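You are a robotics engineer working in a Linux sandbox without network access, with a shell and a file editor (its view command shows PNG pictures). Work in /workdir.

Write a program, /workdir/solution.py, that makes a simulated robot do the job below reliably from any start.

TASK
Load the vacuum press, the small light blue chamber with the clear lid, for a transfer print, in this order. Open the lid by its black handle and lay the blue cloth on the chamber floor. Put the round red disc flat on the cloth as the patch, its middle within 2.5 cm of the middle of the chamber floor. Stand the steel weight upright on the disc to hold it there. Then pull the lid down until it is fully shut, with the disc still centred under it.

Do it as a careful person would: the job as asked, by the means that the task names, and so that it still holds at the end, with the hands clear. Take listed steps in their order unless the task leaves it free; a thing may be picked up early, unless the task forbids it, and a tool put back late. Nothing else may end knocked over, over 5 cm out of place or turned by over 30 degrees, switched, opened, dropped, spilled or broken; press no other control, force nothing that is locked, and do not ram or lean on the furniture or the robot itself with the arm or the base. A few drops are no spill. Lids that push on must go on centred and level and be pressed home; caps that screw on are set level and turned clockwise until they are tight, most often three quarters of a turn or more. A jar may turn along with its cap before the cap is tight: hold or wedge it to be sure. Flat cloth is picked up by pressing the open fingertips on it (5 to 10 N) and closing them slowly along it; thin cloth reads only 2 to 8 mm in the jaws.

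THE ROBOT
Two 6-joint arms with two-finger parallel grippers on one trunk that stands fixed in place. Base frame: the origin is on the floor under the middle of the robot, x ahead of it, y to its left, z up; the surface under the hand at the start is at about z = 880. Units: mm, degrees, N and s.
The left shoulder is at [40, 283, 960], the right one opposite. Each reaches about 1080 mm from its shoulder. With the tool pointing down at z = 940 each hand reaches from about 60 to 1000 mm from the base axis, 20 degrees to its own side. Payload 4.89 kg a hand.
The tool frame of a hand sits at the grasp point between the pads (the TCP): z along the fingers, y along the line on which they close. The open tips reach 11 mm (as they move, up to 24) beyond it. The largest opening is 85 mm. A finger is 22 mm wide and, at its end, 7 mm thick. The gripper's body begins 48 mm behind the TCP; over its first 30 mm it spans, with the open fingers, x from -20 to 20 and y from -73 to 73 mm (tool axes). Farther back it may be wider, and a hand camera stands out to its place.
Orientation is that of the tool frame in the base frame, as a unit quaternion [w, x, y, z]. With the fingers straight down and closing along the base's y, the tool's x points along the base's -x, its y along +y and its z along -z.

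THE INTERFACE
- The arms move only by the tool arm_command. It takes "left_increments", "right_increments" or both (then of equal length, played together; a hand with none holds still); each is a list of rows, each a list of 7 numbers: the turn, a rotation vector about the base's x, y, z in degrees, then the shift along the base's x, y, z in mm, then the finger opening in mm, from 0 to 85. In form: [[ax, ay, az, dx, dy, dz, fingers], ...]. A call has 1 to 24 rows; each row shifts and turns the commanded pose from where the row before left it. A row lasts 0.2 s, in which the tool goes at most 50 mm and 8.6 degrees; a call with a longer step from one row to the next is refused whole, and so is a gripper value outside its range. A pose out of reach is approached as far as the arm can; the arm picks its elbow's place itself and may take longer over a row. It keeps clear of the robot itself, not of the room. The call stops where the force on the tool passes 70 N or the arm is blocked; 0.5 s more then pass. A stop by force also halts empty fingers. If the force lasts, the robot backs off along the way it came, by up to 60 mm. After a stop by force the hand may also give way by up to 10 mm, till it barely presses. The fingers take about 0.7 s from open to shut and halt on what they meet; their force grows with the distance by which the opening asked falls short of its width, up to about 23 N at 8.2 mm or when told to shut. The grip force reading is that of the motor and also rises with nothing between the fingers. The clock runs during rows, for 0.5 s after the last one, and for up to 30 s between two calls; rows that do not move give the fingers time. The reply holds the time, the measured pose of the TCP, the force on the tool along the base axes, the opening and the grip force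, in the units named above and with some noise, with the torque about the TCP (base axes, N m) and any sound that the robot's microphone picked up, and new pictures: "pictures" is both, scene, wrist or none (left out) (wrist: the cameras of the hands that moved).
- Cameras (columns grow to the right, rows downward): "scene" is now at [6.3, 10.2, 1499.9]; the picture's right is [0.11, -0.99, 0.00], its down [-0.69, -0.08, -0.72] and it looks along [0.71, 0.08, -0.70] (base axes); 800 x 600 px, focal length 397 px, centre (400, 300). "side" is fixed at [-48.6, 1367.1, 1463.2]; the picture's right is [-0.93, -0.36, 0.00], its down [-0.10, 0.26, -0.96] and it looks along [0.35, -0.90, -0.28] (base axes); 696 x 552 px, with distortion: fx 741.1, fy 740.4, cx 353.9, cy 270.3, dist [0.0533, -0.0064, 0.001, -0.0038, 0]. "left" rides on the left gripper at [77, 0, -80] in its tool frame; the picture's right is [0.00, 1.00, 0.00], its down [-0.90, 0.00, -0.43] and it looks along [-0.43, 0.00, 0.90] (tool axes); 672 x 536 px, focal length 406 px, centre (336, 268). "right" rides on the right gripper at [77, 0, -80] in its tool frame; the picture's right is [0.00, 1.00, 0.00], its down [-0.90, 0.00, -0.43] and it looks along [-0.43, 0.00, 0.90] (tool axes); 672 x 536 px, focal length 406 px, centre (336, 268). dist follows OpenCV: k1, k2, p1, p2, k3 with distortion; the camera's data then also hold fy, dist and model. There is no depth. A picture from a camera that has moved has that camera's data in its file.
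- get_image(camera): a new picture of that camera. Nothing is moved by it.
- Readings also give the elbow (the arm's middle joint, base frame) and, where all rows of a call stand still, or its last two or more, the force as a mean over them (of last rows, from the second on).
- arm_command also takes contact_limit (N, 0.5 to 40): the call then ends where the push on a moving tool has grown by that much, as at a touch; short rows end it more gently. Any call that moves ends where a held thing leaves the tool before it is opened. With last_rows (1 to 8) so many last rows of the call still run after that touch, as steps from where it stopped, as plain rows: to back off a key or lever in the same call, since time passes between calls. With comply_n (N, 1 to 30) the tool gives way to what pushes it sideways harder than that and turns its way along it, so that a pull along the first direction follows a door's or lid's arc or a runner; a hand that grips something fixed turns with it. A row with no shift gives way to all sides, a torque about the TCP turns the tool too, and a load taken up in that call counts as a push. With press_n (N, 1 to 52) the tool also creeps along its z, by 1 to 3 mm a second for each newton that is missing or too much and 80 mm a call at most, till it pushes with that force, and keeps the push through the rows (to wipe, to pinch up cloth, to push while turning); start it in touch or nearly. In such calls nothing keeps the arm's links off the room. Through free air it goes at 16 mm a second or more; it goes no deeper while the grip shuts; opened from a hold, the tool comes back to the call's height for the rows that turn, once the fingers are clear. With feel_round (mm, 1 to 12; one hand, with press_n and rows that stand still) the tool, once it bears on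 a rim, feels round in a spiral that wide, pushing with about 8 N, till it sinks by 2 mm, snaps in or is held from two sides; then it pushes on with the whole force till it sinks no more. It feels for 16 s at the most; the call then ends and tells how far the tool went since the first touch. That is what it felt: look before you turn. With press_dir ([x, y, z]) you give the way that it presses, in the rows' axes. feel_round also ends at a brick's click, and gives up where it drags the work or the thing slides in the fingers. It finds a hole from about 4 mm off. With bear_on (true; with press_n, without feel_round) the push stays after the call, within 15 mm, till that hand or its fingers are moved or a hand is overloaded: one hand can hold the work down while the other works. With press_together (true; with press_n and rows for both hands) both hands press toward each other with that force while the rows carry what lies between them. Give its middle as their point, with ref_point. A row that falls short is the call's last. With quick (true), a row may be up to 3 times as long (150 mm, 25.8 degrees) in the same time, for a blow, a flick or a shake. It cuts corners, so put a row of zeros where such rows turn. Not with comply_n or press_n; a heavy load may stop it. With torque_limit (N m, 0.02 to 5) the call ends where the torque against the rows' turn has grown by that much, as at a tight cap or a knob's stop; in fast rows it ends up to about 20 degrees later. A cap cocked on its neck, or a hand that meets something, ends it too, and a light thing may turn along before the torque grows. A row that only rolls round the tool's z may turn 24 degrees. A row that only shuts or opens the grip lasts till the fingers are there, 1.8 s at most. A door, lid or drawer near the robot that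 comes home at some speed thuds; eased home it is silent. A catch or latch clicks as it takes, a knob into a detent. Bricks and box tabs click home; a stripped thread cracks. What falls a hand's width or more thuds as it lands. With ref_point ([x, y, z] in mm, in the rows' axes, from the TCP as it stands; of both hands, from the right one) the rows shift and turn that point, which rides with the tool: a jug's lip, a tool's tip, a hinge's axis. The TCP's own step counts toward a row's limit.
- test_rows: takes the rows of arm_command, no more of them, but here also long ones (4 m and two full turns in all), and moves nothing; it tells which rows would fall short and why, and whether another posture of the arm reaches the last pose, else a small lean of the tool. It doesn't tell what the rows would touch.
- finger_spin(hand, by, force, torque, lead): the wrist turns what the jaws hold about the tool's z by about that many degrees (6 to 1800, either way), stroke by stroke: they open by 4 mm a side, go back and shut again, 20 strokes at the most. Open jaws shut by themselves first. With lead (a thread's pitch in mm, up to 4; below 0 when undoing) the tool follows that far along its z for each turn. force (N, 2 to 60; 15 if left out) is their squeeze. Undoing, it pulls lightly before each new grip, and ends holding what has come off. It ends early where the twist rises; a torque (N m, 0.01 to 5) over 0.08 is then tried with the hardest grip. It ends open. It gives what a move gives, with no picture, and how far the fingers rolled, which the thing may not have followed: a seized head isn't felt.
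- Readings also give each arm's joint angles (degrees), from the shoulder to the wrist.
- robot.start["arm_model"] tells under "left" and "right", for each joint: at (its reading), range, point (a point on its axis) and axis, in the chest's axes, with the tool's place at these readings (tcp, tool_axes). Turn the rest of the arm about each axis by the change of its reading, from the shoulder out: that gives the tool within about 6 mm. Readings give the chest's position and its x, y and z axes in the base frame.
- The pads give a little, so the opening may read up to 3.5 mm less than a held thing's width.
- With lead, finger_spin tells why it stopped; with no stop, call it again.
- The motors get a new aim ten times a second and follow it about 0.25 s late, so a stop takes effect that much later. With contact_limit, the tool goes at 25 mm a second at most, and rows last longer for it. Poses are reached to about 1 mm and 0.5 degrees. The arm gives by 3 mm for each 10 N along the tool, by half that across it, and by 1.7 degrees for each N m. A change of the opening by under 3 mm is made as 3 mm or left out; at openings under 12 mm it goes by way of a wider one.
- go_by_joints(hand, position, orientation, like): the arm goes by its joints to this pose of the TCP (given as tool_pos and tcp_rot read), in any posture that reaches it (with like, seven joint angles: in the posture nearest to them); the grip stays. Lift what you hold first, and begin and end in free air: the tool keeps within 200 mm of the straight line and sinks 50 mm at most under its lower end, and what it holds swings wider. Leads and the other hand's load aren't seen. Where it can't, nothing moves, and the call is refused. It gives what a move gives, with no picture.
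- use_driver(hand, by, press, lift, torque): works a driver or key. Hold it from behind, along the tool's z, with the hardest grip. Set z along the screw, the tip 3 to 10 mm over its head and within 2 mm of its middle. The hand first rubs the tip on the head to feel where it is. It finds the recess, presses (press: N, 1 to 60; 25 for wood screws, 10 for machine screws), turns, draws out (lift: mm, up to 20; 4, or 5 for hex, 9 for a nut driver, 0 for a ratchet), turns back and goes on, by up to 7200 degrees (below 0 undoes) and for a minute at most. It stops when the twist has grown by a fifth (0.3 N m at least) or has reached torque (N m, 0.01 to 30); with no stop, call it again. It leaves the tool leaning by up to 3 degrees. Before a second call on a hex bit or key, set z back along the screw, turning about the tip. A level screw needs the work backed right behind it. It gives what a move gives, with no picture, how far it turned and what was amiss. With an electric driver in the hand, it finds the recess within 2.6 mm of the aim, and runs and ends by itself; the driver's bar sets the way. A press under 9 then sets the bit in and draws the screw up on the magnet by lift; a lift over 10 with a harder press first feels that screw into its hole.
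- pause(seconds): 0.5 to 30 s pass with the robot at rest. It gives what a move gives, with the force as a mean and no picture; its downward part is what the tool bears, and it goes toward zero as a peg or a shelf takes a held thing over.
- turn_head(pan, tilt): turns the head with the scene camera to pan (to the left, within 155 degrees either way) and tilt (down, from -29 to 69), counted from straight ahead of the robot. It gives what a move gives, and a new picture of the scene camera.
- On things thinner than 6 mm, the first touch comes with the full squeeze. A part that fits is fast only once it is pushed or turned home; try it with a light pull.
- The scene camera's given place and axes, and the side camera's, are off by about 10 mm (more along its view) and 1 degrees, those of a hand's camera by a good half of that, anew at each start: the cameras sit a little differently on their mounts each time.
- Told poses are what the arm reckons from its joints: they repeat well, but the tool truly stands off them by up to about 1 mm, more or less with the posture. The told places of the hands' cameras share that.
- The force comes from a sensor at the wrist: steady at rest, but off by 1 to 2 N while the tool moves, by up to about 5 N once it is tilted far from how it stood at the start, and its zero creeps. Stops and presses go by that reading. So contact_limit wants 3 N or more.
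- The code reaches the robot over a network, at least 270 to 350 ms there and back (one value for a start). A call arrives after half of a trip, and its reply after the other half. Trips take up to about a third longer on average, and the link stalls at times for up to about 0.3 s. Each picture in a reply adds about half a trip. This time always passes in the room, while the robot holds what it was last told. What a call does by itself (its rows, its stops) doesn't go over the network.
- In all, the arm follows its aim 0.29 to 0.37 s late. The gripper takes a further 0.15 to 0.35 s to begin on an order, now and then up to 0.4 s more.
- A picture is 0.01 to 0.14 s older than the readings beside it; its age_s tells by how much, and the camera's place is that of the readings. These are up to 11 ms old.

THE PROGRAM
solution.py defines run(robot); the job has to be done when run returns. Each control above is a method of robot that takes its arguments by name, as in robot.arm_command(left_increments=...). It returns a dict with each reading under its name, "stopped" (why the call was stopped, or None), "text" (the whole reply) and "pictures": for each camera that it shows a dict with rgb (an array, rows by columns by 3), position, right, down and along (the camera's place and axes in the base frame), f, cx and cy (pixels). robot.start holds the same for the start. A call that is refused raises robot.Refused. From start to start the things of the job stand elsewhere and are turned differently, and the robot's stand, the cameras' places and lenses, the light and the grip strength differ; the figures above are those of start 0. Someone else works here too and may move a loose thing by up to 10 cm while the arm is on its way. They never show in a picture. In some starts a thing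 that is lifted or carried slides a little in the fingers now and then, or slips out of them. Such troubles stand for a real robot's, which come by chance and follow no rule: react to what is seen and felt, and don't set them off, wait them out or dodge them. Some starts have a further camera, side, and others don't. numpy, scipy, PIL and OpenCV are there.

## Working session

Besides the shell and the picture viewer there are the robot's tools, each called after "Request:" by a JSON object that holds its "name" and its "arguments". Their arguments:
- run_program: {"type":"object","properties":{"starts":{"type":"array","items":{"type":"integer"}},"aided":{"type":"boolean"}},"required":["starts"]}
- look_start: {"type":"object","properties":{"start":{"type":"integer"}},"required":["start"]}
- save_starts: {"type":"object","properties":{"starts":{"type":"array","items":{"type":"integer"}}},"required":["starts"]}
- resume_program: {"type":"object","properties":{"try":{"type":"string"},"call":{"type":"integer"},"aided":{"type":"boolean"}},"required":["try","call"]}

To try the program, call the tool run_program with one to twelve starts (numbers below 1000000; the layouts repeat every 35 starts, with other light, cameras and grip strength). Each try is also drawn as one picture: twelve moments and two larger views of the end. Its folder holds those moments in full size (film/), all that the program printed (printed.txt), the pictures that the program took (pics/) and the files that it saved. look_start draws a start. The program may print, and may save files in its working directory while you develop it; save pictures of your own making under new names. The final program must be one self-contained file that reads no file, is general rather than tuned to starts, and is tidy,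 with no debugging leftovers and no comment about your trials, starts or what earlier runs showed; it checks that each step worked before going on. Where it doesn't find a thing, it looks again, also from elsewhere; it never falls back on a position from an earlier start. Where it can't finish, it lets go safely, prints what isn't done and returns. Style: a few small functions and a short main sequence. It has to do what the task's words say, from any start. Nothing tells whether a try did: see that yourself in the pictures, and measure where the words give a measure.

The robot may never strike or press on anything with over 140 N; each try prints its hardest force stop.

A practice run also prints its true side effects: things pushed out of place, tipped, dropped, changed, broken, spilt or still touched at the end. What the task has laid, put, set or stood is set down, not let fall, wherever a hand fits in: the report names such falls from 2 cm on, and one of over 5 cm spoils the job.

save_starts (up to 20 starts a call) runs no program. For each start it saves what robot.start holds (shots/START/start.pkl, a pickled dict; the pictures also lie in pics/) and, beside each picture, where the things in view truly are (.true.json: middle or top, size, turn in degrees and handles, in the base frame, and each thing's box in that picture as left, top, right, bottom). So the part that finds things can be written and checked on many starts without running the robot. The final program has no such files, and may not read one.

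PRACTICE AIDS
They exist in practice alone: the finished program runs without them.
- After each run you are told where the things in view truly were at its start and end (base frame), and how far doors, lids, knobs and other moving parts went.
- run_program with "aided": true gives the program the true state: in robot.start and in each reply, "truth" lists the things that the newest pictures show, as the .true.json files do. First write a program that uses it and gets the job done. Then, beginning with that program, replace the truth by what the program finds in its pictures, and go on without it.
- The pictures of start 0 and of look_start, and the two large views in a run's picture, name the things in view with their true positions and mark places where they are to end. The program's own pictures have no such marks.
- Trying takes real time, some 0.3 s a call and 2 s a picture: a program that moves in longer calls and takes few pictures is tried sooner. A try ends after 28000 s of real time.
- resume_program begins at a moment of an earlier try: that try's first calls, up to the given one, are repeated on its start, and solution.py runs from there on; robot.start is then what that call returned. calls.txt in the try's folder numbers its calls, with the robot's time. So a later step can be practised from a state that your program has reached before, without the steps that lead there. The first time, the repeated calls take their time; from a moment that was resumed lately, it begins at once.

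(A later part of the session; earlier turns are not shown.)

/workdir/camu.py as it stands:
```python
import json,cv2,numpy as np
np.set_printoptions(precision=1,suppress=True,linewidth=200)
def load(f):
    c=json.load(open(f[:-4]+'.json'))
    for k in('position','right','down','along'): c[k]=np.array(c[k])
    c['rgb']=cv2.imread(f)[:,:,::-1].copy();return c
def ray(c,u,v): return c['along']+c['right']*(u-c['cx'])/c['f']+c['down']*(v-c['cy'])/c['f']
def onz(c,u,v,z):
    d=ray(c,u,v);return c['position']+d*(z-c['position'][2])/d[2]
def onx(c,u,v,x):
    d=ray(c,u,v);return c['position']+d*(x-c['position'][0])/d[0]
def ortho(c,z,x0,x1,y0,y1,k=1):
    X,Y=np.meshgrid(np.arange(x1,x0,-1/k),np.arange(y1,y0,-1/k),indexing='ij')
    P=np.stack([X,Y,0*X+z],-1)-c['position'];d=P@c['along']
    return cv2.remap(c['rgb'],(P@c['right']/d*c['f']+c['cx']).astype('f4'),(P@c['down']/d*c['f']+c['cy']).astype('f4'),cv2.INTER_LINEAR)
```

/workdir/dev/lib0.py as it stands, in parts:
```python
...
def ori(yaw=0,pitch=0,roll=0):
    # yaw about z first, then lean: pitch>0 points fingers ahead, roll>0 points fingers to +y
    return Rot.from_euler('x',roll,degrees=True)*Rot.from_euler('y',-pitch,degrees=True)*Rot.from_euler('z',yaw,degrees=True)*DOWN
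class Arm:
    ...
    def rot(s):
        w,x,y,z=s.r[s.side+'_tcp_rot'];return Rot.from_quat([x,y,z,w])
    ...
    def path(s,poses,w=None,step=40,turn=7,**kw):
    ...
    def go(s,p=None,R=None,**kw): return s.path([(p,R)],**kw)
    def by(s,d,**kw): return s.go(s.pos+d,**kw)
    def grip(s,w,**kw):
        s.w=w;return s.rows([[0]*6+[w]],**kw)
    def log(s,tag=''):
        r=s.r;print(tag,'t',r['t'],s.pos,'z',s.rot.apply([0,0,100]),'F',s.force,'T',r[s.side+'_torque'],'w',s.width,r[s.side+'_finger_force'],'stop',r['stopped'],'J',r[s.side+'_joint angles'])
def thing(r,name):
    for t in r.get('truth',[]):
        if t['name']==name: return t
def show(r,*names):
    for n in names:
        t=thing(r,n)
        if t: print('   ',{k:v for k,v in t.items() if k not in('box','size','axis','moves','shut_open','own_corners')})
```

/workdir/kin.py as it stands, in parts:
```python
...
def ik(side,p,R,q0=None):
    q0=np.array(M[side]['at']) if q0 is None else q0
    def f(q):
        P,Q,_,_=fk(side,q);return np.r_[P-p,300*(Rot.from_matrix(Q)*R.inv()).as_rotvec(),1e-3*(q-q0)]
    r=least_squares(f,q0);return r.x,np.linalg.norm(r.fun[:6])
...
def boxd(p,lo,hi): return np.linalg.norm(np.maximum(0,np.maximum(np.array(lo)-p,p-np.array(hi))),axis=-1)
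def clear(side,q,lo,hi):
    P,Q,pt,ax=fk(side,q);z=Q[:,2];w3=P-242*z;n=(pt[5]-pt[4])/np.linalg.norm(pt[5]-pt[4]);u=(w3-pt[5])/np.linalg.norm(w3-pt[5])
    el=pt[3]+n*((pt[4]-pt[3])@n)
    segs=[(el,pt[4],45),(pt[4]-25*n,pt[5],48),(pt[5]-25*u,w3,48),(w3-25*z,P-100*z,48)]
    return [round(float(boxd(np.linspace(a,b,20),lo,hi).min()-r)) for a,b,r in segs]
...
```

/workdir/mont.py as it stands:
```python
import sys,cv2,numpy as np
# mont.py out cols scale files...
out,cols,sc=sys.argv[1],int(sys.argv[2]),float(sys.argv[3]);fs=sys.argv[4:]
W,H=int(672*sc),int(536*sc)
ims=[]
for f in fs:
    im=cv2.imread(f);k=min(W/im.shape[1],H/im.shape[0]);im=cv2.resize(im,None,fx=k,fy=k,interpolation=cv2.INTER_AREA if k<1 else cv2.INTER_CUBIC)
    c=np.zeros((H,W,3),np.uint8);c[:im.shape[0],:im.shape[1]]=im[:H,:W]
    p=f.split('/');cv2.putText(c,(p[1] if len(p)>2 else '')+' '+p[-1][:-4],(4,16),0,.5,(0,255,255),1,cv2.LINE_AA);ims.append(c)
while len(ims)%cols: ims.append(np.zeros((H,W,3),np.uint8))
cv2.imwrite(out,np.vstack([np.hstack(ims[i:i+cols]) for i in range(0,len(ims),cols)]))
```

```bash
cd /workdir; cat > kin2.py <<'E'
from kin import *
from camu import *
c=load('runs/003_start0/pics/014_scene.png');print(c['rgb'].shape)
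c=load('runs/003_start0/pics/013_scene.png');print(onz(c,429,505,880),onz(c,480,505,880),onz(c,200,466,880), onx(c,300,438,900),onx(c,300,462,900))
def grip_pts(w):
    P=[]
    a=w/2
    ext=13*np.sqrt(max(0,1-((a)/42.5)**2*1.0))
    sil=[((a,11+ext),(a+8,11+ext),11),((a+8,11+ext),(a+14,-22+ext),11),((a+14,-22+ext),(a+32,-40+ext),9),((a+32,-40+ext),(61+a*.25,-63-a*.5),9),((61+a*.25,-63-a*.5),(38,-90),12),((a,-30+ext),(20,-75),20)]
    for p,q,t in sil:
        for s in np.linspace(0,1,8):
            y,z=np.array(p)*(1-s)+np.array(q)*s
            for sx in(-1,1):
                for sy in(-1,1):P.append([sx*t,sy*y,z])
    for z in np.linspace(-78,-150,6):
        for t in np.linspace(0,6.28,16):P.append([40*np.cos(t),40*np.sin(t),z])
    for dx in(-20,22):
        for dy in(-22,22):
            for dz in(-35,8):P.append([77+dx,dy,-80+dz])
    return np.array(P)
if __name__=='__main__':
  for roll in (0,-45,-55,-65,-75):
    for g in (0,20):
        out=[]
        for pr in (0,20,30,40,50,60,70,80,90):
            R=Rot.from_euler('y',-pr,degrees=True)*ori(-90,0,roll)
            out.append([round(float(boxd(R.apply(grip_pts(w))+[-85,g,118],[-113,-106,70],[110,106,80]).min())) for w in(12,32)])
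        print(roll,g,out)
  for F in ([568,157,900],[668,157,900],[568,208,900],[568,108,900]):
      F=np.array(F);print(F)
      for roll,pr in ((-45,60),(-55,50),(-65,45)):
        q=None
        for th in (0,25,50,75,90,100):
            h=F+[113,15,82]+Rot.from_euler('y',th,degrees=True).apply([-198,0,36])
            R=Rot.from_euler('y',th-(20+(pr-20)*th/100),degrees=True)*ori(-90,0,roll)
            q,e=ik('left',h,R,q)
            if th in(0,50,90,100):print(roll,th,h.round(),q.round(),round(e),clear('left',q,F+[82,-2000,528],F+[400,2000,650]),clear('left',q,F+[345,-2000,0],F+[600,2000,650]))
E
python3 kin2.py
```

```text
(600, 800, 3)
[915.6 103.8 880. ] [938.1 -22.8 880. ] [965.6 784.1 880. ] [ 900.   435.2 1038.9] [900.  438.3 971.4]
0 0 [[14, 15], [11, 8], [10, 6], [11, 5], [12, 5], [14, 6], [15, 8], [7, 2], [0, 0]]
0 20 [[14, 15], [11, 8], [10, 6], [11, 5], [12, 5], [14, 6], [15, 8], [7, 2], [0, 0]]
-45 0 [[13, 14], [10, 7], [10, 5], [10, 4], [11, 4], [12, 5], [5, 0], [0, 0], [0, 0]]
-45 20 [[13, 14], [10, 7], [10, 5], [10, 4], [11, 4], [12, 5], [5, 0], [0, 0], [0, 0]]
-55 0 [[10, 10], [10, 9], [10, 7], [10, 6], [10, 5], [8, 2], [1, 0], [0, 0], [0, 0]]
-55 20 [[15, 16], [12, 9], [11, 7], [12, 6], [13, 5], [8, 2], [1, 0], [0, 0], [0, 0]]
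-65 0 [[11, 11], [1, 1], [1, 1], [7, 7], [7, 6], [1, 0], [0, 0], [0, 0], [0, 0]]
-65 20 [[17, 17], [11, 11], [9, 9], [8, 7], [8, 6], [3, 0], [0, 0], [0, 0], [0, 0]]
-75 0 [[2, 2], [0, 0], [0, 0], [0, 0], [0, 0], [0, 0], [0, 0], [0, 0], [0, 0]]
-75 20 [[2, 2], [0, 0], [0, 0], [0, 0], [0, 0], [0, 0], [0, 0], [0, 0], [0, 0]]
[568 157 900]
-45 0 [ 483.  172. 1018.] [  -9.  -10.   -0.  134.  135.   43. -103.] 0 [390, 371, 288, 280] [561, 537, 441, 406]
-45 50 [ 581.  172. 1157.] [ -6.   7.   0.  87.  79.  46. -98.] 0 [121, 106, 62, 45] [366, 350, 254, 251]
-45 90 [ 717.  172. 1180.] [ -4.  43.   0.  31.  36.  48. -95.] 0 [0, -3, -18, 43] [144, 132, 52, 42]
-45 100 [ 751.  172. 1171.] [ -4.  60.   0.   0.  18.  47. -94.] 9 [17, 14, -3, 67] [101, 88, 14, 3]
-55 0 [ 483.  172. 1018.] [ -13.   -8.   -0.  135.  127.   33. -113.] 0 [396, 371, 304, 297] [559, 527, 429, 402]
-55 50 [ 581.  172. 1157.] [  -9.    9.   -0.   88.   71.   38. -104.] 0 [124, 105, 89, 79] [359, 337, 248, 244]
-55 90 [ 717.  172. 1180.] [ -6.  44.  -0.  33.  28.  40. -97.] 0 [26, 23, 4, 88] [136, 119, 53, 44]
-55 100 [ 751.  172. 1171.] [ -6.  62.   0.   0.   8.  39. -96.] 5 [43, 40, 20, 112] [88, 72, 13, 3]
-65 0 [ 483.  172. 1018.] [ -16.   -5.   -0.  134.  113.   24. -129.] 0 [392, 363, 325, 319] [547, 510, 417, 396]
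-65 50 [ 581.  172. 1157.] [ -11.    9.   -0.   90.   63.   30. -111.] 0 [137, 115, 113, 119] [359, 332, 253, 250]
-65 90 [ 717.  172. 1180.] [  -8.   41.   -0.   42.   26.   32. -101.] 0 [50, 47, 26, 124] [148, 127, 73, 65]
-65 100 [ 751.  172. 1171.] [ -8.  53.  -0.  22.  12.  32. -99.] 0 [65, 62, 40, 145] [96, 76, 30, 22]
[668 157 900]
-45 0 [ 583.  172. 1018.] [  -7.    5.    0.  121.  138.   43. -100.] 0 [389, 373, 288, 280] [556, 537, 441, 406]
-45 50 [ 681.  172. 1157.] [ -5.  21.  -0.  70.  76.  46. -97.] 0 [120, 108, 62, 45] [364, 350, 254, 251]
-45 90 [ 817.  172. 1180.] [ -5.  61.  -0.   0.  29.  44. -91.] 42 [21, 18, 5, 55] [199, 185, 100, 93]
-45 100 [ 851.  172. 1171.] [ -5.  62.  -0.   0.  30.  42. -87.] 73 [45, 42, 28, 81] [186, 172, 88, 81]
-55 0 [ 583.  172. 1018.] [ -10.    7.    0.  121.  133.   33. -108.] 0 [397, 377, 304, 297] [553, 527, 429, 402]
-55 50 [ 681.  172. 1157.] [  -7.   23.   -0.   70.   68.   38. -102.] 0 [124, 108, 90, 79] [357, 338, 248, 244]
-55 90 [ 817.  172. 1180.] [ -6.  62.   0.   0.  20.  36. -92.] 39 [43, 40, 23, 96] [189, 172, 98, 90]
-55 100 [ 851.  172. 1171.] [ -7.  64.   0.   0.  21.  34. -87.] 69 [66, 63, 46, 122] [177, 160, 87, 80]
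-65 0 [ 583.  172. 1018.] [ -13.   10.    0.  120.  122.   24. -121.] 0 [398, 375, 325, 319] [544, 514, 417, 396]
-65 50 [ 681.  172. 1157.] [  -9.   23.    0.   73.   62.   29. -109.] 0 [138, 120, 117, 119] [358, 335, 253, 250]
-65 90 [ 817.  172. 1180.] [ -8.  64.   0.   0.  12.  29. -96.] 24 [59, 56, 37, 127] [182, 162, 100, 94]
-65 100 [ 851.  172. 1171.] [ -8.  65.   0.   0.  14.  27. -88.] 51 [81, 78, 58, 148] [172, 152, 90, 84]
[568 208 900]
-45 0 [ 483.  223. 1018.] [ -17.  -13.    0.  134.  122.   42. -115.] 0 [394, 360, 288, 280] [577, 536, 441, 406]
-45 50 [ 581.  223. 1157.] [ -11.    7.    0.   86.   73.   48. -105.] 0 [125, 99, 62, 45] [374, 346, 254, 251]
-45 90 [ 717.  223. 1180.] [ -8.  43.   0.  30.  33.  50. -99.] 0 [-3, -6, -22, 43] [149, 128, 52, 42]
-45 100 [ 751.  223. 1171.] [ -8.  60.  -0.   0.  16.  50. -97.] 10 [14, 11, -6, 67] [107, 86, 15, 4]
-55 0 [ 483.  223. 1018.] [ -21.  -11.    0.  133.  110.   33. -128.] 0 [392, 353, 304, 297] [570, 521, 429, 402]
-55 50 [ 581.  223. 1157.] [ -14.    9.   -0.   86.   64.   41. -111.] 0 [124, 95, 85, 79] [364, 330, 248, 244]
-55 90 [ 717.  223. 1180.] [ -10.   45.   -0.   31.   24.   43. -101.] 0 [23, 20, 0, 88] [140, 114, 53, 44]
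-55 100 [ 751.  223. 1171.] [-10.  62.   0.   0.   6.  42. -99.] 7 [41, 38, 17, 112] [95, 70, 16, 5]
-65 0 [ 483.  223. 1018.] [ -23.   -6.   -0.  130.   94.   27. -145.] 0 [379, 338, 325, 319] [550, 496, 417, 396]
-65 50 [ 581.  223. 1157.] [ -16.   10.   -0.   88.   55.   34. -119.] 0 [133, 103, 103, 119] [362, 323, 253, 250]
-65 90 [ 717.  223. 1180.] [ -12.   42.   -0.   40.   21.   35. -105.] 0 [47, 44, 23, 124] [151, 121, 73, 65]
-65 100 [ 751.  223. 1171.] [ -12.   54.   -0.   19.    8.   35. -102.] 0 [63, 60, 37, 145] [100, 72, 30, 22]
[568 108 900]
-45 0 [ 483.  123. 1018.] [ -1.  -6.   0. 133. 146.  45. -92.] 0 [383, 378, 288, 280] [541, 535, 441, 406]
-45 50 [ 581.  123. 1157.] [ -1.   8.   0.  87.  85.  45. -91.] 0 [117, 113, 62, 45] [357, 352, 254, 251]
-45 90 [ 717.  123. 1180.] [ -1.  44.   0.  30.  39.  45. -91.] 0 [5, 1, -13, 43] [139, 135, 52, 42]
-45 100 [ 751.  123. 1171.] [ -1.  60.  -0.   0.  21.  45. -90.] 10 [21, 18, 2, 67] [97, 92, 15, 4]
-55 0 [ 483.  123. 1018.] [ -5.  -4.   0. 135. 143.  33. -99.] 0 [397, 385, 304, 297] [542, 527, 429, 402]
-55 50 [ 581.  123. 1157.] [ -4.   9.  -0.  89.  78.  36. -96.] 0 [125, 115, 92, 79] [353, 342, 248, 244]
-55 90 [ 717.  123. 1180.] [ -3.  44.  -0.  34.  32.  37. -93.] 0 [30, 27, 9, 88] [132, 123, 53, 44]
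-55 100 [ 751.  123. 1171.] [ -3.  62.  -0.   0.  11.  37. -92.] 4 [46, 43, 23, 112] [84, 75, 13, 2]
-65 0 [ 483.  123. 1018.] [  -8.   -1.   -0.  135.  136.   23. -110.] 0 [405, 388, 325, 319] [538, 516, 417, 396]
-65 50 [ 581.  123. 1157.] [  -6.    9.    0.   92.   73.   27. -102.] 0 [142, 130, 123, 119] [356, 340, 253, 250]
-65 90 [ 717.  123. 1180.] [ -4.  40.  -0.  43.  30.  28. -96.] 0 [54, 51, 31, 124] [145, 132, 73, 65]
-65 100 [ 751.  123. 1171.] [ -4.  52.  -0.  24.  16.  29. -95.] 0 [67, 64, 43, 145] [93, 81, 30, 22]
```

```bash
cd /workdir; cat > dev/e2.py <<'E'
def lidpose(F,th,pr,roll,g=0):
    h=F+[113,g,82]+Rot.from_euler('y',th,degrees=True).apply([-198,0,36])
    return h,Rot.from_euler('y',th-pr,degrees=True)*ori(-90,0,roll)
def run(robot):
    L=Arm(robot,'left');R=Arm(robot,'right')
    F=np.array(thing(robot.start,'vacuum chamber floor')['top'])
    R.go([330,-330,1330]);R.log()
    h,Q=lidpose(F,0,20,0)
    L.path([(h-Q.apply([0,0,80]),Q)],w=32)
    L.go(h,Q,step=15,pictures='both');L.log()
    L.grip(0);L.log()
    for th in (3,6,10,20,30,40,50,58):
        L.go(*lidpose(F,th,20+th*.9,0),step=12,pictures='scene' if th in(10,58) else 'none');L.log(th);show(L.r,'vacuum chamber lid')
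    L.r=robot.pause(seconds=1);L.log()
    L.grip(30,pictures='both');L.log();show(L.r,'vacuum chamber lid')
    L.by(L.rot.apply([0,0,-70]),pictures='both');L.log();show(L.r,'vacuum chamber lid')
    robot.pause(seconds=5)
    show(robot.get_image(camera='side'),'vacuum chamber lid')
E
cat dev/lib0.py dev/e2.py > solution.py
```

```text
(no output)
```

Request:
{"name": "run_program", "arguments": {"starts": [0], "aided": true}}

```text
start 0: the program ran to its end; ended at 35 s after 17 calls; force stops 0; side effects: none; picture: runs/004_start0/film.png
truly, at the start (base frame, mm): vacuum chamber lid middle [566.0, 157.0, 975.0], turned to -0.0 degrees (shut 0.0, open 100.0); lens cloth middle [337.0, 162.0, 881.0], its own corners [[444.0, 65.0, 884.0], [436.0, 263.0, 881.0], [237.0, 255.0, 881.0], [246.0, 59.0, 882.0]], 100% lying open; vacuum chamber floor top [568.0, 157.0, 900.0], turned -90.0 degrees; metal disc middle [280.0, -370.0, 884.0], turned -128.0 degrees; test weight middle [418.0, 548.0, 908.0], turned -151.0 degrees; vent valve middle [568.0, -30.0, 1072.0], turned to 0.0 degrees (shut 0.0, open 90.0); curing oven door middle [461.0, -370.0, 1032.0], turned to 0.0 degrees (shut 0.0, open 115.0); vacuum pump switch middle [437.0, -30.0, 925.0], turned to 0.0 degrees (shut 0.0, open 90.0); parts bin middle [788.0, 310.0, 1500.0], turned -90.0 degrees; parts bin middle [788.0, 110.0, 1500.0], turned -90.0 degrees
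truly, at the end (base frame, mm): vacuum chamber lid middle [615.0, 157.0, 1076.0], turned to 58.4 degrees (shut 0.0, open 100.0); lens cloth middle [337.0, 162.0, 881.0], its own corners [[444.0, 65.0, 884.0], [436.0, 263.0, 881.0], [237.0, 255.0, 881.0], [246.0, 59.0, 882.0]], 100% lying open; vacuum chamber floor top [568.0, 157.0, 900.0], turned -90.0 degrees; metal disc middle [280.0, -370.0, 884.0], turned -128.0 degrees; test weight middle [418.0, 548.0, 908.0], turned -151.0 degrees; vent valve middle [568.0, -30.0, 1072.0], turned to 0.0 degrees (shut 0.0, open 90.0); parts bin middle [788.0, 110.0, 1500.0], turned -90.0 degrees; curing oven door middle [461.0, -370.0, 1032.0], turned to 0.0 degrees (shut 0.0, open 115.0); parts bin middle [788.0, 310.0, 1500.0], turned -90.0 degrees; oven temperature dial middle [437.0, -570.0, 1050.0], turned to 0.0 degrees (shut 0.0, open 120.0); vacuum pump switch middle [437.0, -30.0, 925.0], turned to 0.0 degrees (shut 0.0, open 90.0)
truly, parts that move: vacuum chamber lid turns from 0 (shut) to 100 (open) degrees: -0 at the start, -0 to 58.4 on the way, 58.4 at the end; vent valve turns from 0 (shut) to 90 (open) degrees: 0 at the start, 0 to 0 on the way, 0 at the end; curing oven door turns from 0 (shut) to 115 (open) degrees: 0 at the start, 0 to 0 on the way, 0 at the end; vacuum pump switch turns from 0 (shut) to 90 (open) degrees: 0 at the start, 0 to 0 on the way, 0 at the end; oven temperature dial turns from 0 (shut) to 120 (open) degrees: 0 at the start, 0 to 0 on the way, 0 at the end; torque arm turns from 0 (shut) to 25 (open) degrees: -0 at the start, -0 to -0 on the way, -0 at the end
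7.2 1084.4] z [ 30.7  -0.3 -95.2] F [-12.3   4.4  -0.5] T [0.05, 0.12, 0.09] w 11.3 22.9 stop None J [18.1, -5.4, 0.0, 109.8, 121.5, 95.4, -72.7]
    {'name': 'vacuum chamber lid', 'centre': [570.0, 157.0, 1014.0], 'handles': [[506.0, 157.0, 1082.0]], 'pivot': [681.0, 140.0, 982.0], 'now': 19.6}
30 t 17.3 [ 526.3  157.3 1114.7] z [ 29.6   0.2 -95.5] F [-15.1   6.8   3. ] T [0.08, 0.23, 0.23] w 11.3 22.4 stop None J [17.3, -3.5, 0.0, 103.3, 116.2, 95.2, -73.6]
    {'name': 'vacuum chamber lid', 'centre': [578.0, 157.0, 1033.0], 'handles': [[527.0, 157.0, 1112.0]], 'pivot': [681.0, 140.0, 982.0], 'now': 29.8}
40 t 18.9 [ 552.6  157.1 1139.8] z [ 27.5  -0.3 -96.2] F [-15.5   7.6   7.6] T [0.0, 0.11, 0.06] w 11.5 22.4 stop None J [16.1, -0.5, 0.0, 96.2, 111.0, 94.2, -74.5]
    {'name': 'vacuum chamber lid', 'centre': [589.0, 157.0, 1051.0], 'handles': [[553.0, 157.0, 1137.0]], 'pivot': [681.0, 140.0, 982.0], 'now': 40.2}
50 t 20.5 [ 581.5  156.9 1158.8] z [ 26.8  -0.1 -96.4] F [-13.    6.7  10.5] T [0.08, 0.08, 0.06] w 11.5 23.0 stop None J [15.2, 3.0, 0.0, 89.7, 107.7, 93.9, -75.3]
    {'name': 'vacuum chamber lid', 'centre': [602.0, 157.0, 1066.0], 'handles': [[582.0, 157.0, 1157.0]], 'pivot': [681.0, 140.0, 982.0], 'now': 50.2}
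58 t 22.1 [ 607.5  156.9 1170.3] z [ 24.3  -0.1 -97. ] F [-11.3   6.   12.7] T [0.11, -0.03, 0.08] w 11.3 22.5 stop None J [14.3, 6.8, 0.0, 83.3, 103.7, 93.3, -76.1]
    {'name': 'vacuum chamber lid', 'centre': [615.0, 157.0, 1076.0], 'handles': [[608.0, 157.0, 1169.0]], 'pivot': [681.0, 140.0, 982.0], 'now': 58.3}
 t 24.0 [ 607.8  156.9 1170.4] z [ 24.3  -0.1 -97. ] F [-11.2   5.7  13.1] T [0.11, -0.04, 0.08] w 11.3 23.0 stop None J [14.2, 6.8, 0.0, 83.3, 103.7, 93.3, -76.1]
 t 26.6 [ 607.8  156.9 1170.5] z [ 24.3  -0.1 -97. ] F [-0.6 -0.4  0.1] T [0.01, -0.07, 0.05] w 30.0 0.2 stop None J [14.2, 6.7, 0.0, 83.4, 103.7, 93.3, -76.1]
    {'name': 'vacuum chamber lid', 'centre': [615.0, 157.0, 1076.0], 'handles': [[608.0, 157.0, 1169.0]], 'pivot': [681.0, 140.0, 982.0], 'now': 58.4}
 t 28.3 [ 594.3  155.6 1231. ] z [ 24.3  -0.1 -97. ] F [-0.2 -0.3  0. ] T [0.01, -0.04, 0.01] w 30.0 0.1 stop None J [14.8, 5.7, 0.0, 75.6, 95.0, 93.4, -75.6]
    {'name': 'vacuum chamber lid', 'centre': [615.0, 157.0, 1076.0], 'handles': [[608.0, 157.0, 1169.0]], 'pivot': [681.0, 140.0, 982.0], 'now': 58.4}
    {'name': 'vacuum chamber lid', 'centre': [615.0, 157.0, 1076.0], 'handles': [[608.0, 157.0, 1169.0]], 'pivot': [681.0, 140.0, 982.0], 'now': 58.4}
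```

```bash
cd /workdir; head -12 runs/004_start0/printed.txt | cut -c1-170; ls runs/004_start0/pics/*.png; python3 mont.py v/a.jpg 3 .9 $(ls runs/004_start0/pics/*.png | tail -n +5 | sed -n '1p;4,10p')
```

```text
 t 1.9 [ 329.4 -329.4 1329.8] z [   0.2    0.6 -100. ] F [0.  0.5 0.1] T [-0.06, 0.01, 0.0] w 85.2 0.1 stop None J [-10.0, -24.0, 0.0, 79.2, 55.2, 89.6, -10.0]
 t 8.0 [ 482.9  157.  1018.7] z [ 34.  -0. -94.] F [-0.3 -0.7  0.9] T [0.06, 0.01, 0.09] w 31.9 0.1 stop None J [19.5, -5.3, 0.0, 121.0, 134.5, 96.5, -71.7]
 t 10.1 [ 483.   157.1 1018.9] z [ 34.   0. -94.] F [ 1.  -0.8  1.5] T [0.08, 0.02, 0.14] w 11.3 23.0 stop None J [19.5, -5.3, 0.0, 120.9, 134.4, 96.5, -71.6]
3 t 11.2 [ 484.   157.4 1024.1] z [ 33.2   0.  -94.3] F [-2.4 -2.  -6.9] T [-0.03, 0.16, 0.04] w 11.3 22.7 stop None J [19.4, -5.5, 0.0, 119.9, 132.8, 96.3, -71.7]
    {'name': 'vacuum chamber lid', 'centre': [566.0, 157.0, 978.0], 'handles': [[484.0, 157.0, 1023.0]], 'pivot': [681.0, 140.0, 982.0], 'now': 1.6}
6 t 12.6 [ 487.5  157.4 1039.3] z [ 33.3   0.1 -94.3] F [-3.5  0.9 -7.1] T [0.07, 0.09, 0.13] w 11.5 22.7 stop None J [19.3, -5.9, 0.0, 118.0, 130.4, 96.4, -71.8]
    {'name': 'vacuum chamber lid', 'centre': [566.0, 157.0, 987.0], 'handles': [[488.0, 157.0, 1038.0]], 'pivot': [681.0, 140.0, 982.0], 'now': 5.9}
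10 t 14.0 [ 491.5  157.3 1052.4] z [ 32.5   0.4 -94.6] F [-6.1  1.3 -5.7] T [0.06, 0.11, 0.09] w 11.5 23.3 stop None J [19.1, -6.0, 0.0, 115.8, 127.7, 96.3, -71.9]
    {'name': 'vacuum chamber lid', 'centre': [567.0, 157.0, 994.0], 'handles': [[492.0, 157.0, 1051.0]], 'pivot': [681.0, 140.0, 982.0], 'now': 9.7}
20 t 15.7 [ 506.1  157.2 1084.4] z [ 30.7  -0.3 -95.2] F [-12.3   4.4  -0.5] T [0.05, 0.12, 0.09] w 11.3 22.9 stop None J [18.1, -5.4, 0.0, 109.8, 121.5, 95.4, -72.7]
    {'name': 'vacuum chamber lid', 'centre': [570.0, 157.0, 1014.0], 'handles': [[506.0, 157.0, 1082.0]], 'pivot': [681.0, 140.0, 982.0], 'now': 19.6}
30 t 17.3 [ 526.3  157.3 1114.7] z [ 29.6   0.2 -95.5] F [-15.1   6.8   3. ] T [0.08, 0.23, 0.23] w 11.3 22.4 stop None J [17.3, -3.5, 0.0, 103.3, 116.2, 95.2, -73.6]
runs/004_start0/pics/000_left.png
runs/004_start0/pics/000_right.png
runs/004_start0/pics/000_scene.png
runs/004_start0/pics/000_side.png
runs/004_start0/pics/004_left.png
runs/004_start0/pics/004_scene.png
runs/004_start0/pics/008_scene.png
runs/004_start0/pics/014_scene.png
runs/004_start0/pics/016_left.png
runs/004_start0/pics/016_scene.png
runs/004_start0/pics/017_left.png
runs/004_start0/pics/017_scene.png
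runs/004_start0/pics/020_side.png
```

View /workdir/v/a.jpg

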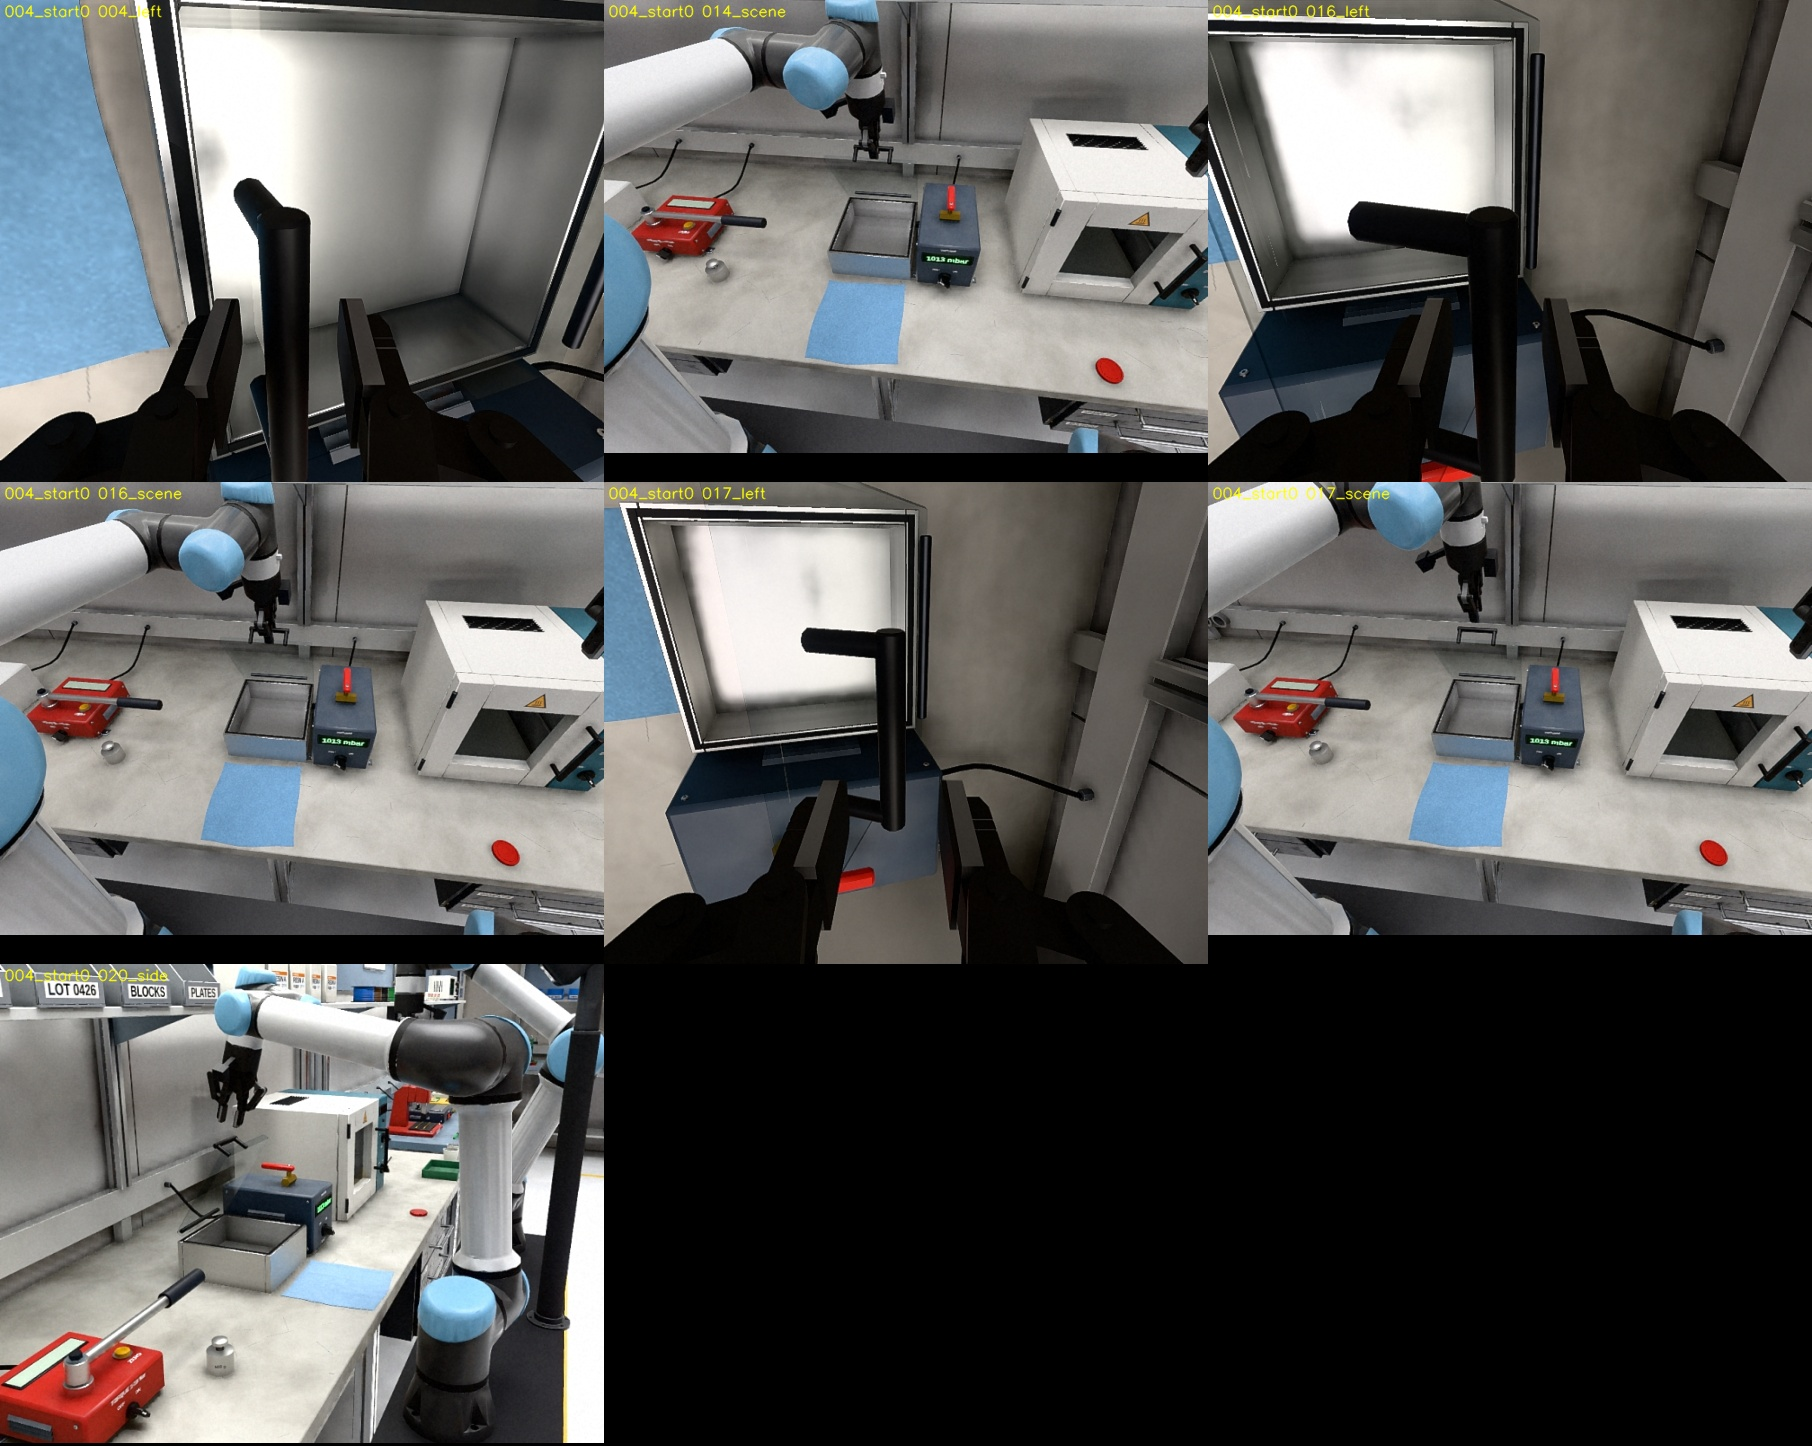

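```bash
cd /workdir; cat > kin3.py <<'E'
from kin2 import *
res=[]
for th in (80,85,90):
  res=[]
  for roll in (-40,-45,-50,-55,-60,-65,-70):
    for pr in (45,50,55,60,65,70):
      for g,deep in ((10,6),(10,12),(20,6),(20,12)):
        Rl=Rot.from_euler('y',-pr,degrees=True)*ori(-90,0,roll)
        lc=min(float(boxd(Rl.apply(grip_pts(w)-[0,0,deep])+[-85,g,118],[-113,-106,70],[110,106,80]).min()) for w in(12,26))
        if lc<6: continue
        cl=[];el=[];j6=[]
        for F in ([568,208,900],[668,157,900],[618,108,900]):
            F=np.array(F)
            h=F+[113,g,82]+Rot.from_euler('y',th,degrees=True).apply([-198,0,36]);R=Rot.from_euler('y',th,degrees=True)*Rl
            q,e=ik('left',h-R.apply([0,0,deep]),R,np.array([-6,35,0,50,50,40,-97.]))
            cl.append(min(clear('left',q,F+[82,-2000,528],F+[400,2000,650])));el.append(q[3]-e);j6.append(q[5])
        res.append((min(cl),round(min(el)),round(lc),roll,pr,g,deep,round(min(j6))))
  print(th,'(shelf clearance, elbow, lid clearance, roll, rel pitch, g, deep, j6)')
  for r in sorted([r for r in res if r[1]>8],reverse=True)[:12]:print(r)
E
python3 kin3.py 2>&1 | tail -42
```

```text
(600, 800, 3)
[915.6 103.8 880. ] [938.1 -22.8 880. ] [965.6 784.1 880. ] [ 900.   435.2 1038.9] [900.  438.3 971.4]
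80 (shelf clearance, elbow, lid clearance, roll, rel pitch, g, deep, j6)
(22, 35, 6, -70, 50, 20, 6, 24)
(22, 30, 8, -70, 45, 20, 6, 24)
(20, 34, 8, -70, 50, 20, 12, 24)
(20, 29, 12, -70, 45, 20, 12, 24)
(12, 31, 9, -65, 50, 10, 6, 28)
(12, 24, 9, -65, 45, 10, 6, 28)
(11, 30, 9, -65, 50, 20, 6, 28)
(11, 23, 11, -65, 45, 20, 6, 28)
(10, 35, 8, -65, 55, 10, 12, 27)
(10, 22, 12, -65, 45, 10, 12, 28)
(9, 34, 8, -65, 55, 20, 12, 28)
(9, 29, 11, -65, 50, 10, 12, 28)
85 (shelf clearance, elbow, lid clearance, roll, rel pitch, g, deep, j6)
(25, 12, 8, -70, 45, 20, 6, 24)
(24, 21, 6, -70, 50, 20, 6, 24)
(22, 19, 8, -70, 50, 20, 12, 24)
(14, 10, 9, -65, 50, 10, 6, 28)
(11, 19, 8, -65, 55, 10, 12, 28)
(10, 18, 8, -65, 55, 20, 12, 28)
(3, 9, 8, -60, 55, 10, 6, 32)
(0, 20, 7, -60, 60, 10, 12, 32)
(-1, 19, 7, -60, 60, 20, 12, 32)
(-7, 11, 7, -55, 60, 10, 6, 36)
(-8, 10, 7, -55, 60, 20, 6, 37)
(-19, 12, 9, -50, 65, 10, 12, 41)
90 (shelf clearance, elbow, lid clearance, roll, rel pitch, g, deep, j6)
```

```bash
cd /workdir; sed -i 's/ori(-90,0,roll)/ori(90,0,roll)/; s/for roll in (-40,-45,-50,-55,-60,-65,-70)/for roll in (-65,-70,-75,-80)/; s/50,50,40,-97\./50,50,40,83./; s/for pr in (45,50,55,60,65,70)/for pr in (40,45,50,55,60)/; s/((10,6),(10,12),(20,6),(20,12))/((20,6),(20,12),(30,6),(30,12))/; s/\[:12\]/[:8]/' kin3.py; python3 kin3.py | tail -27
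cat > dev/e3.py <<'E'
def lidpose(F,th,pr=None,roll=-70,g=20,deep=8):
    if pr is None: pr=20+th*30/85
    h=F+[113,g,82]+Rot.from_euler('y',th,degrees=True).apply([-198,0,36])
    Q=Rot.from_euler('y',th-pr,degrees=True)*ori(90,0,roll)
    return h-Q.apply([0,0,deep]),Q
def run(robot):
    L=Arm(robot,'left');R=Arm(robot,'right')
    F=np.array(thing(robot.start,'vacuum chamber floor')['top'])
    R.go([300,-400,1330])
    h,Q=lidpose(F,0)
    L.path([(h+[0,20,120],Q),(h+[0,10,45],Q)],w=30,pictures='wrist');L.log()
    L.go(h,Q,step=15,pictures='both');L.log()
    L.grip(0);L.log()
    for a,b in ((0,20),(20,40),(40,60),(60,75),(75,85)):
        L.path([lidpose(F,t) for t in np.arange(a+2.5,b+.1,2.5)],pictures='scene');L.log(b);show(L.r,'vacuum chamber lid')
    print(robot.test_rows(left_increments=[[0,10,0,40,0,0,0]]*3))
    robot.get_image(camera='side')
    L.grip(26,pictures='wrist');L.log()
    L.path([(L.pos+[0,70,0],None),(L.pos+[-60,110,0],None)],step=20);L.log()
    L.path([(F+[-130,130,270],None)]);L.log()
    L.go(F+[-220,0,230],ori(0,0),w=85,pictures='both');L.log();show(L.r,'vacuum chamber lid')
E
cat dev/lib0.py dev/e3.py > solution.py
```

```text
(600, 800, 3)
[915.6 103.8 880. ] [938.1 -22.8 880. ] [965.6 784.1 880. ] [ 900.   435.2 1038.9] [900.  438.3 971.4]
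80 (shelf clearance, elbow, lid clearance, roll, rel pitch, g, deep, j6)
(46, 36, 8, -80, 40, 20, 6, 16)
(45, 35, 8, -80, 40, 30, 6, 16)
(44, 35, 9, -80, 40, 20, 12, 16)
(44, 34, 9, -80, 40, 30, 12, 17)
(34, 32, 11, -75, 40, 20, 6, 20)
(34, 31, 11, -75, 40, 30, 6, 21)
(33, 35, 7, -75, 45, 30, 6, 20)
(33, 35, 7, -75, 45, 20, 6, 20)
85 (shelf clearance, elbow, lid clearance, roll, rel pitch, g, deep, j6)
(48, 25, 8, -80, 40, 20, 6, 16)
(48, 24, 8, -80, 40, 30, 6, 16)
(47, 23, 9, -80, 40, 20, 12, 16)
(47, 22, 9, -80, 40, 30, 12, 17)
(37, 16, 11, -75, 40, 20, 6, 20)
(37, 15, 11, -75, 40, 30, 6, 21)
(36, 23, 7, -75, 45, 20, 6, 20)
(36, 14, 12, -75, 40, 20, 12, 20)
90 (shelf clearance, elbow, lid clearance, roll, rel pitch, g, deep, j6)
```

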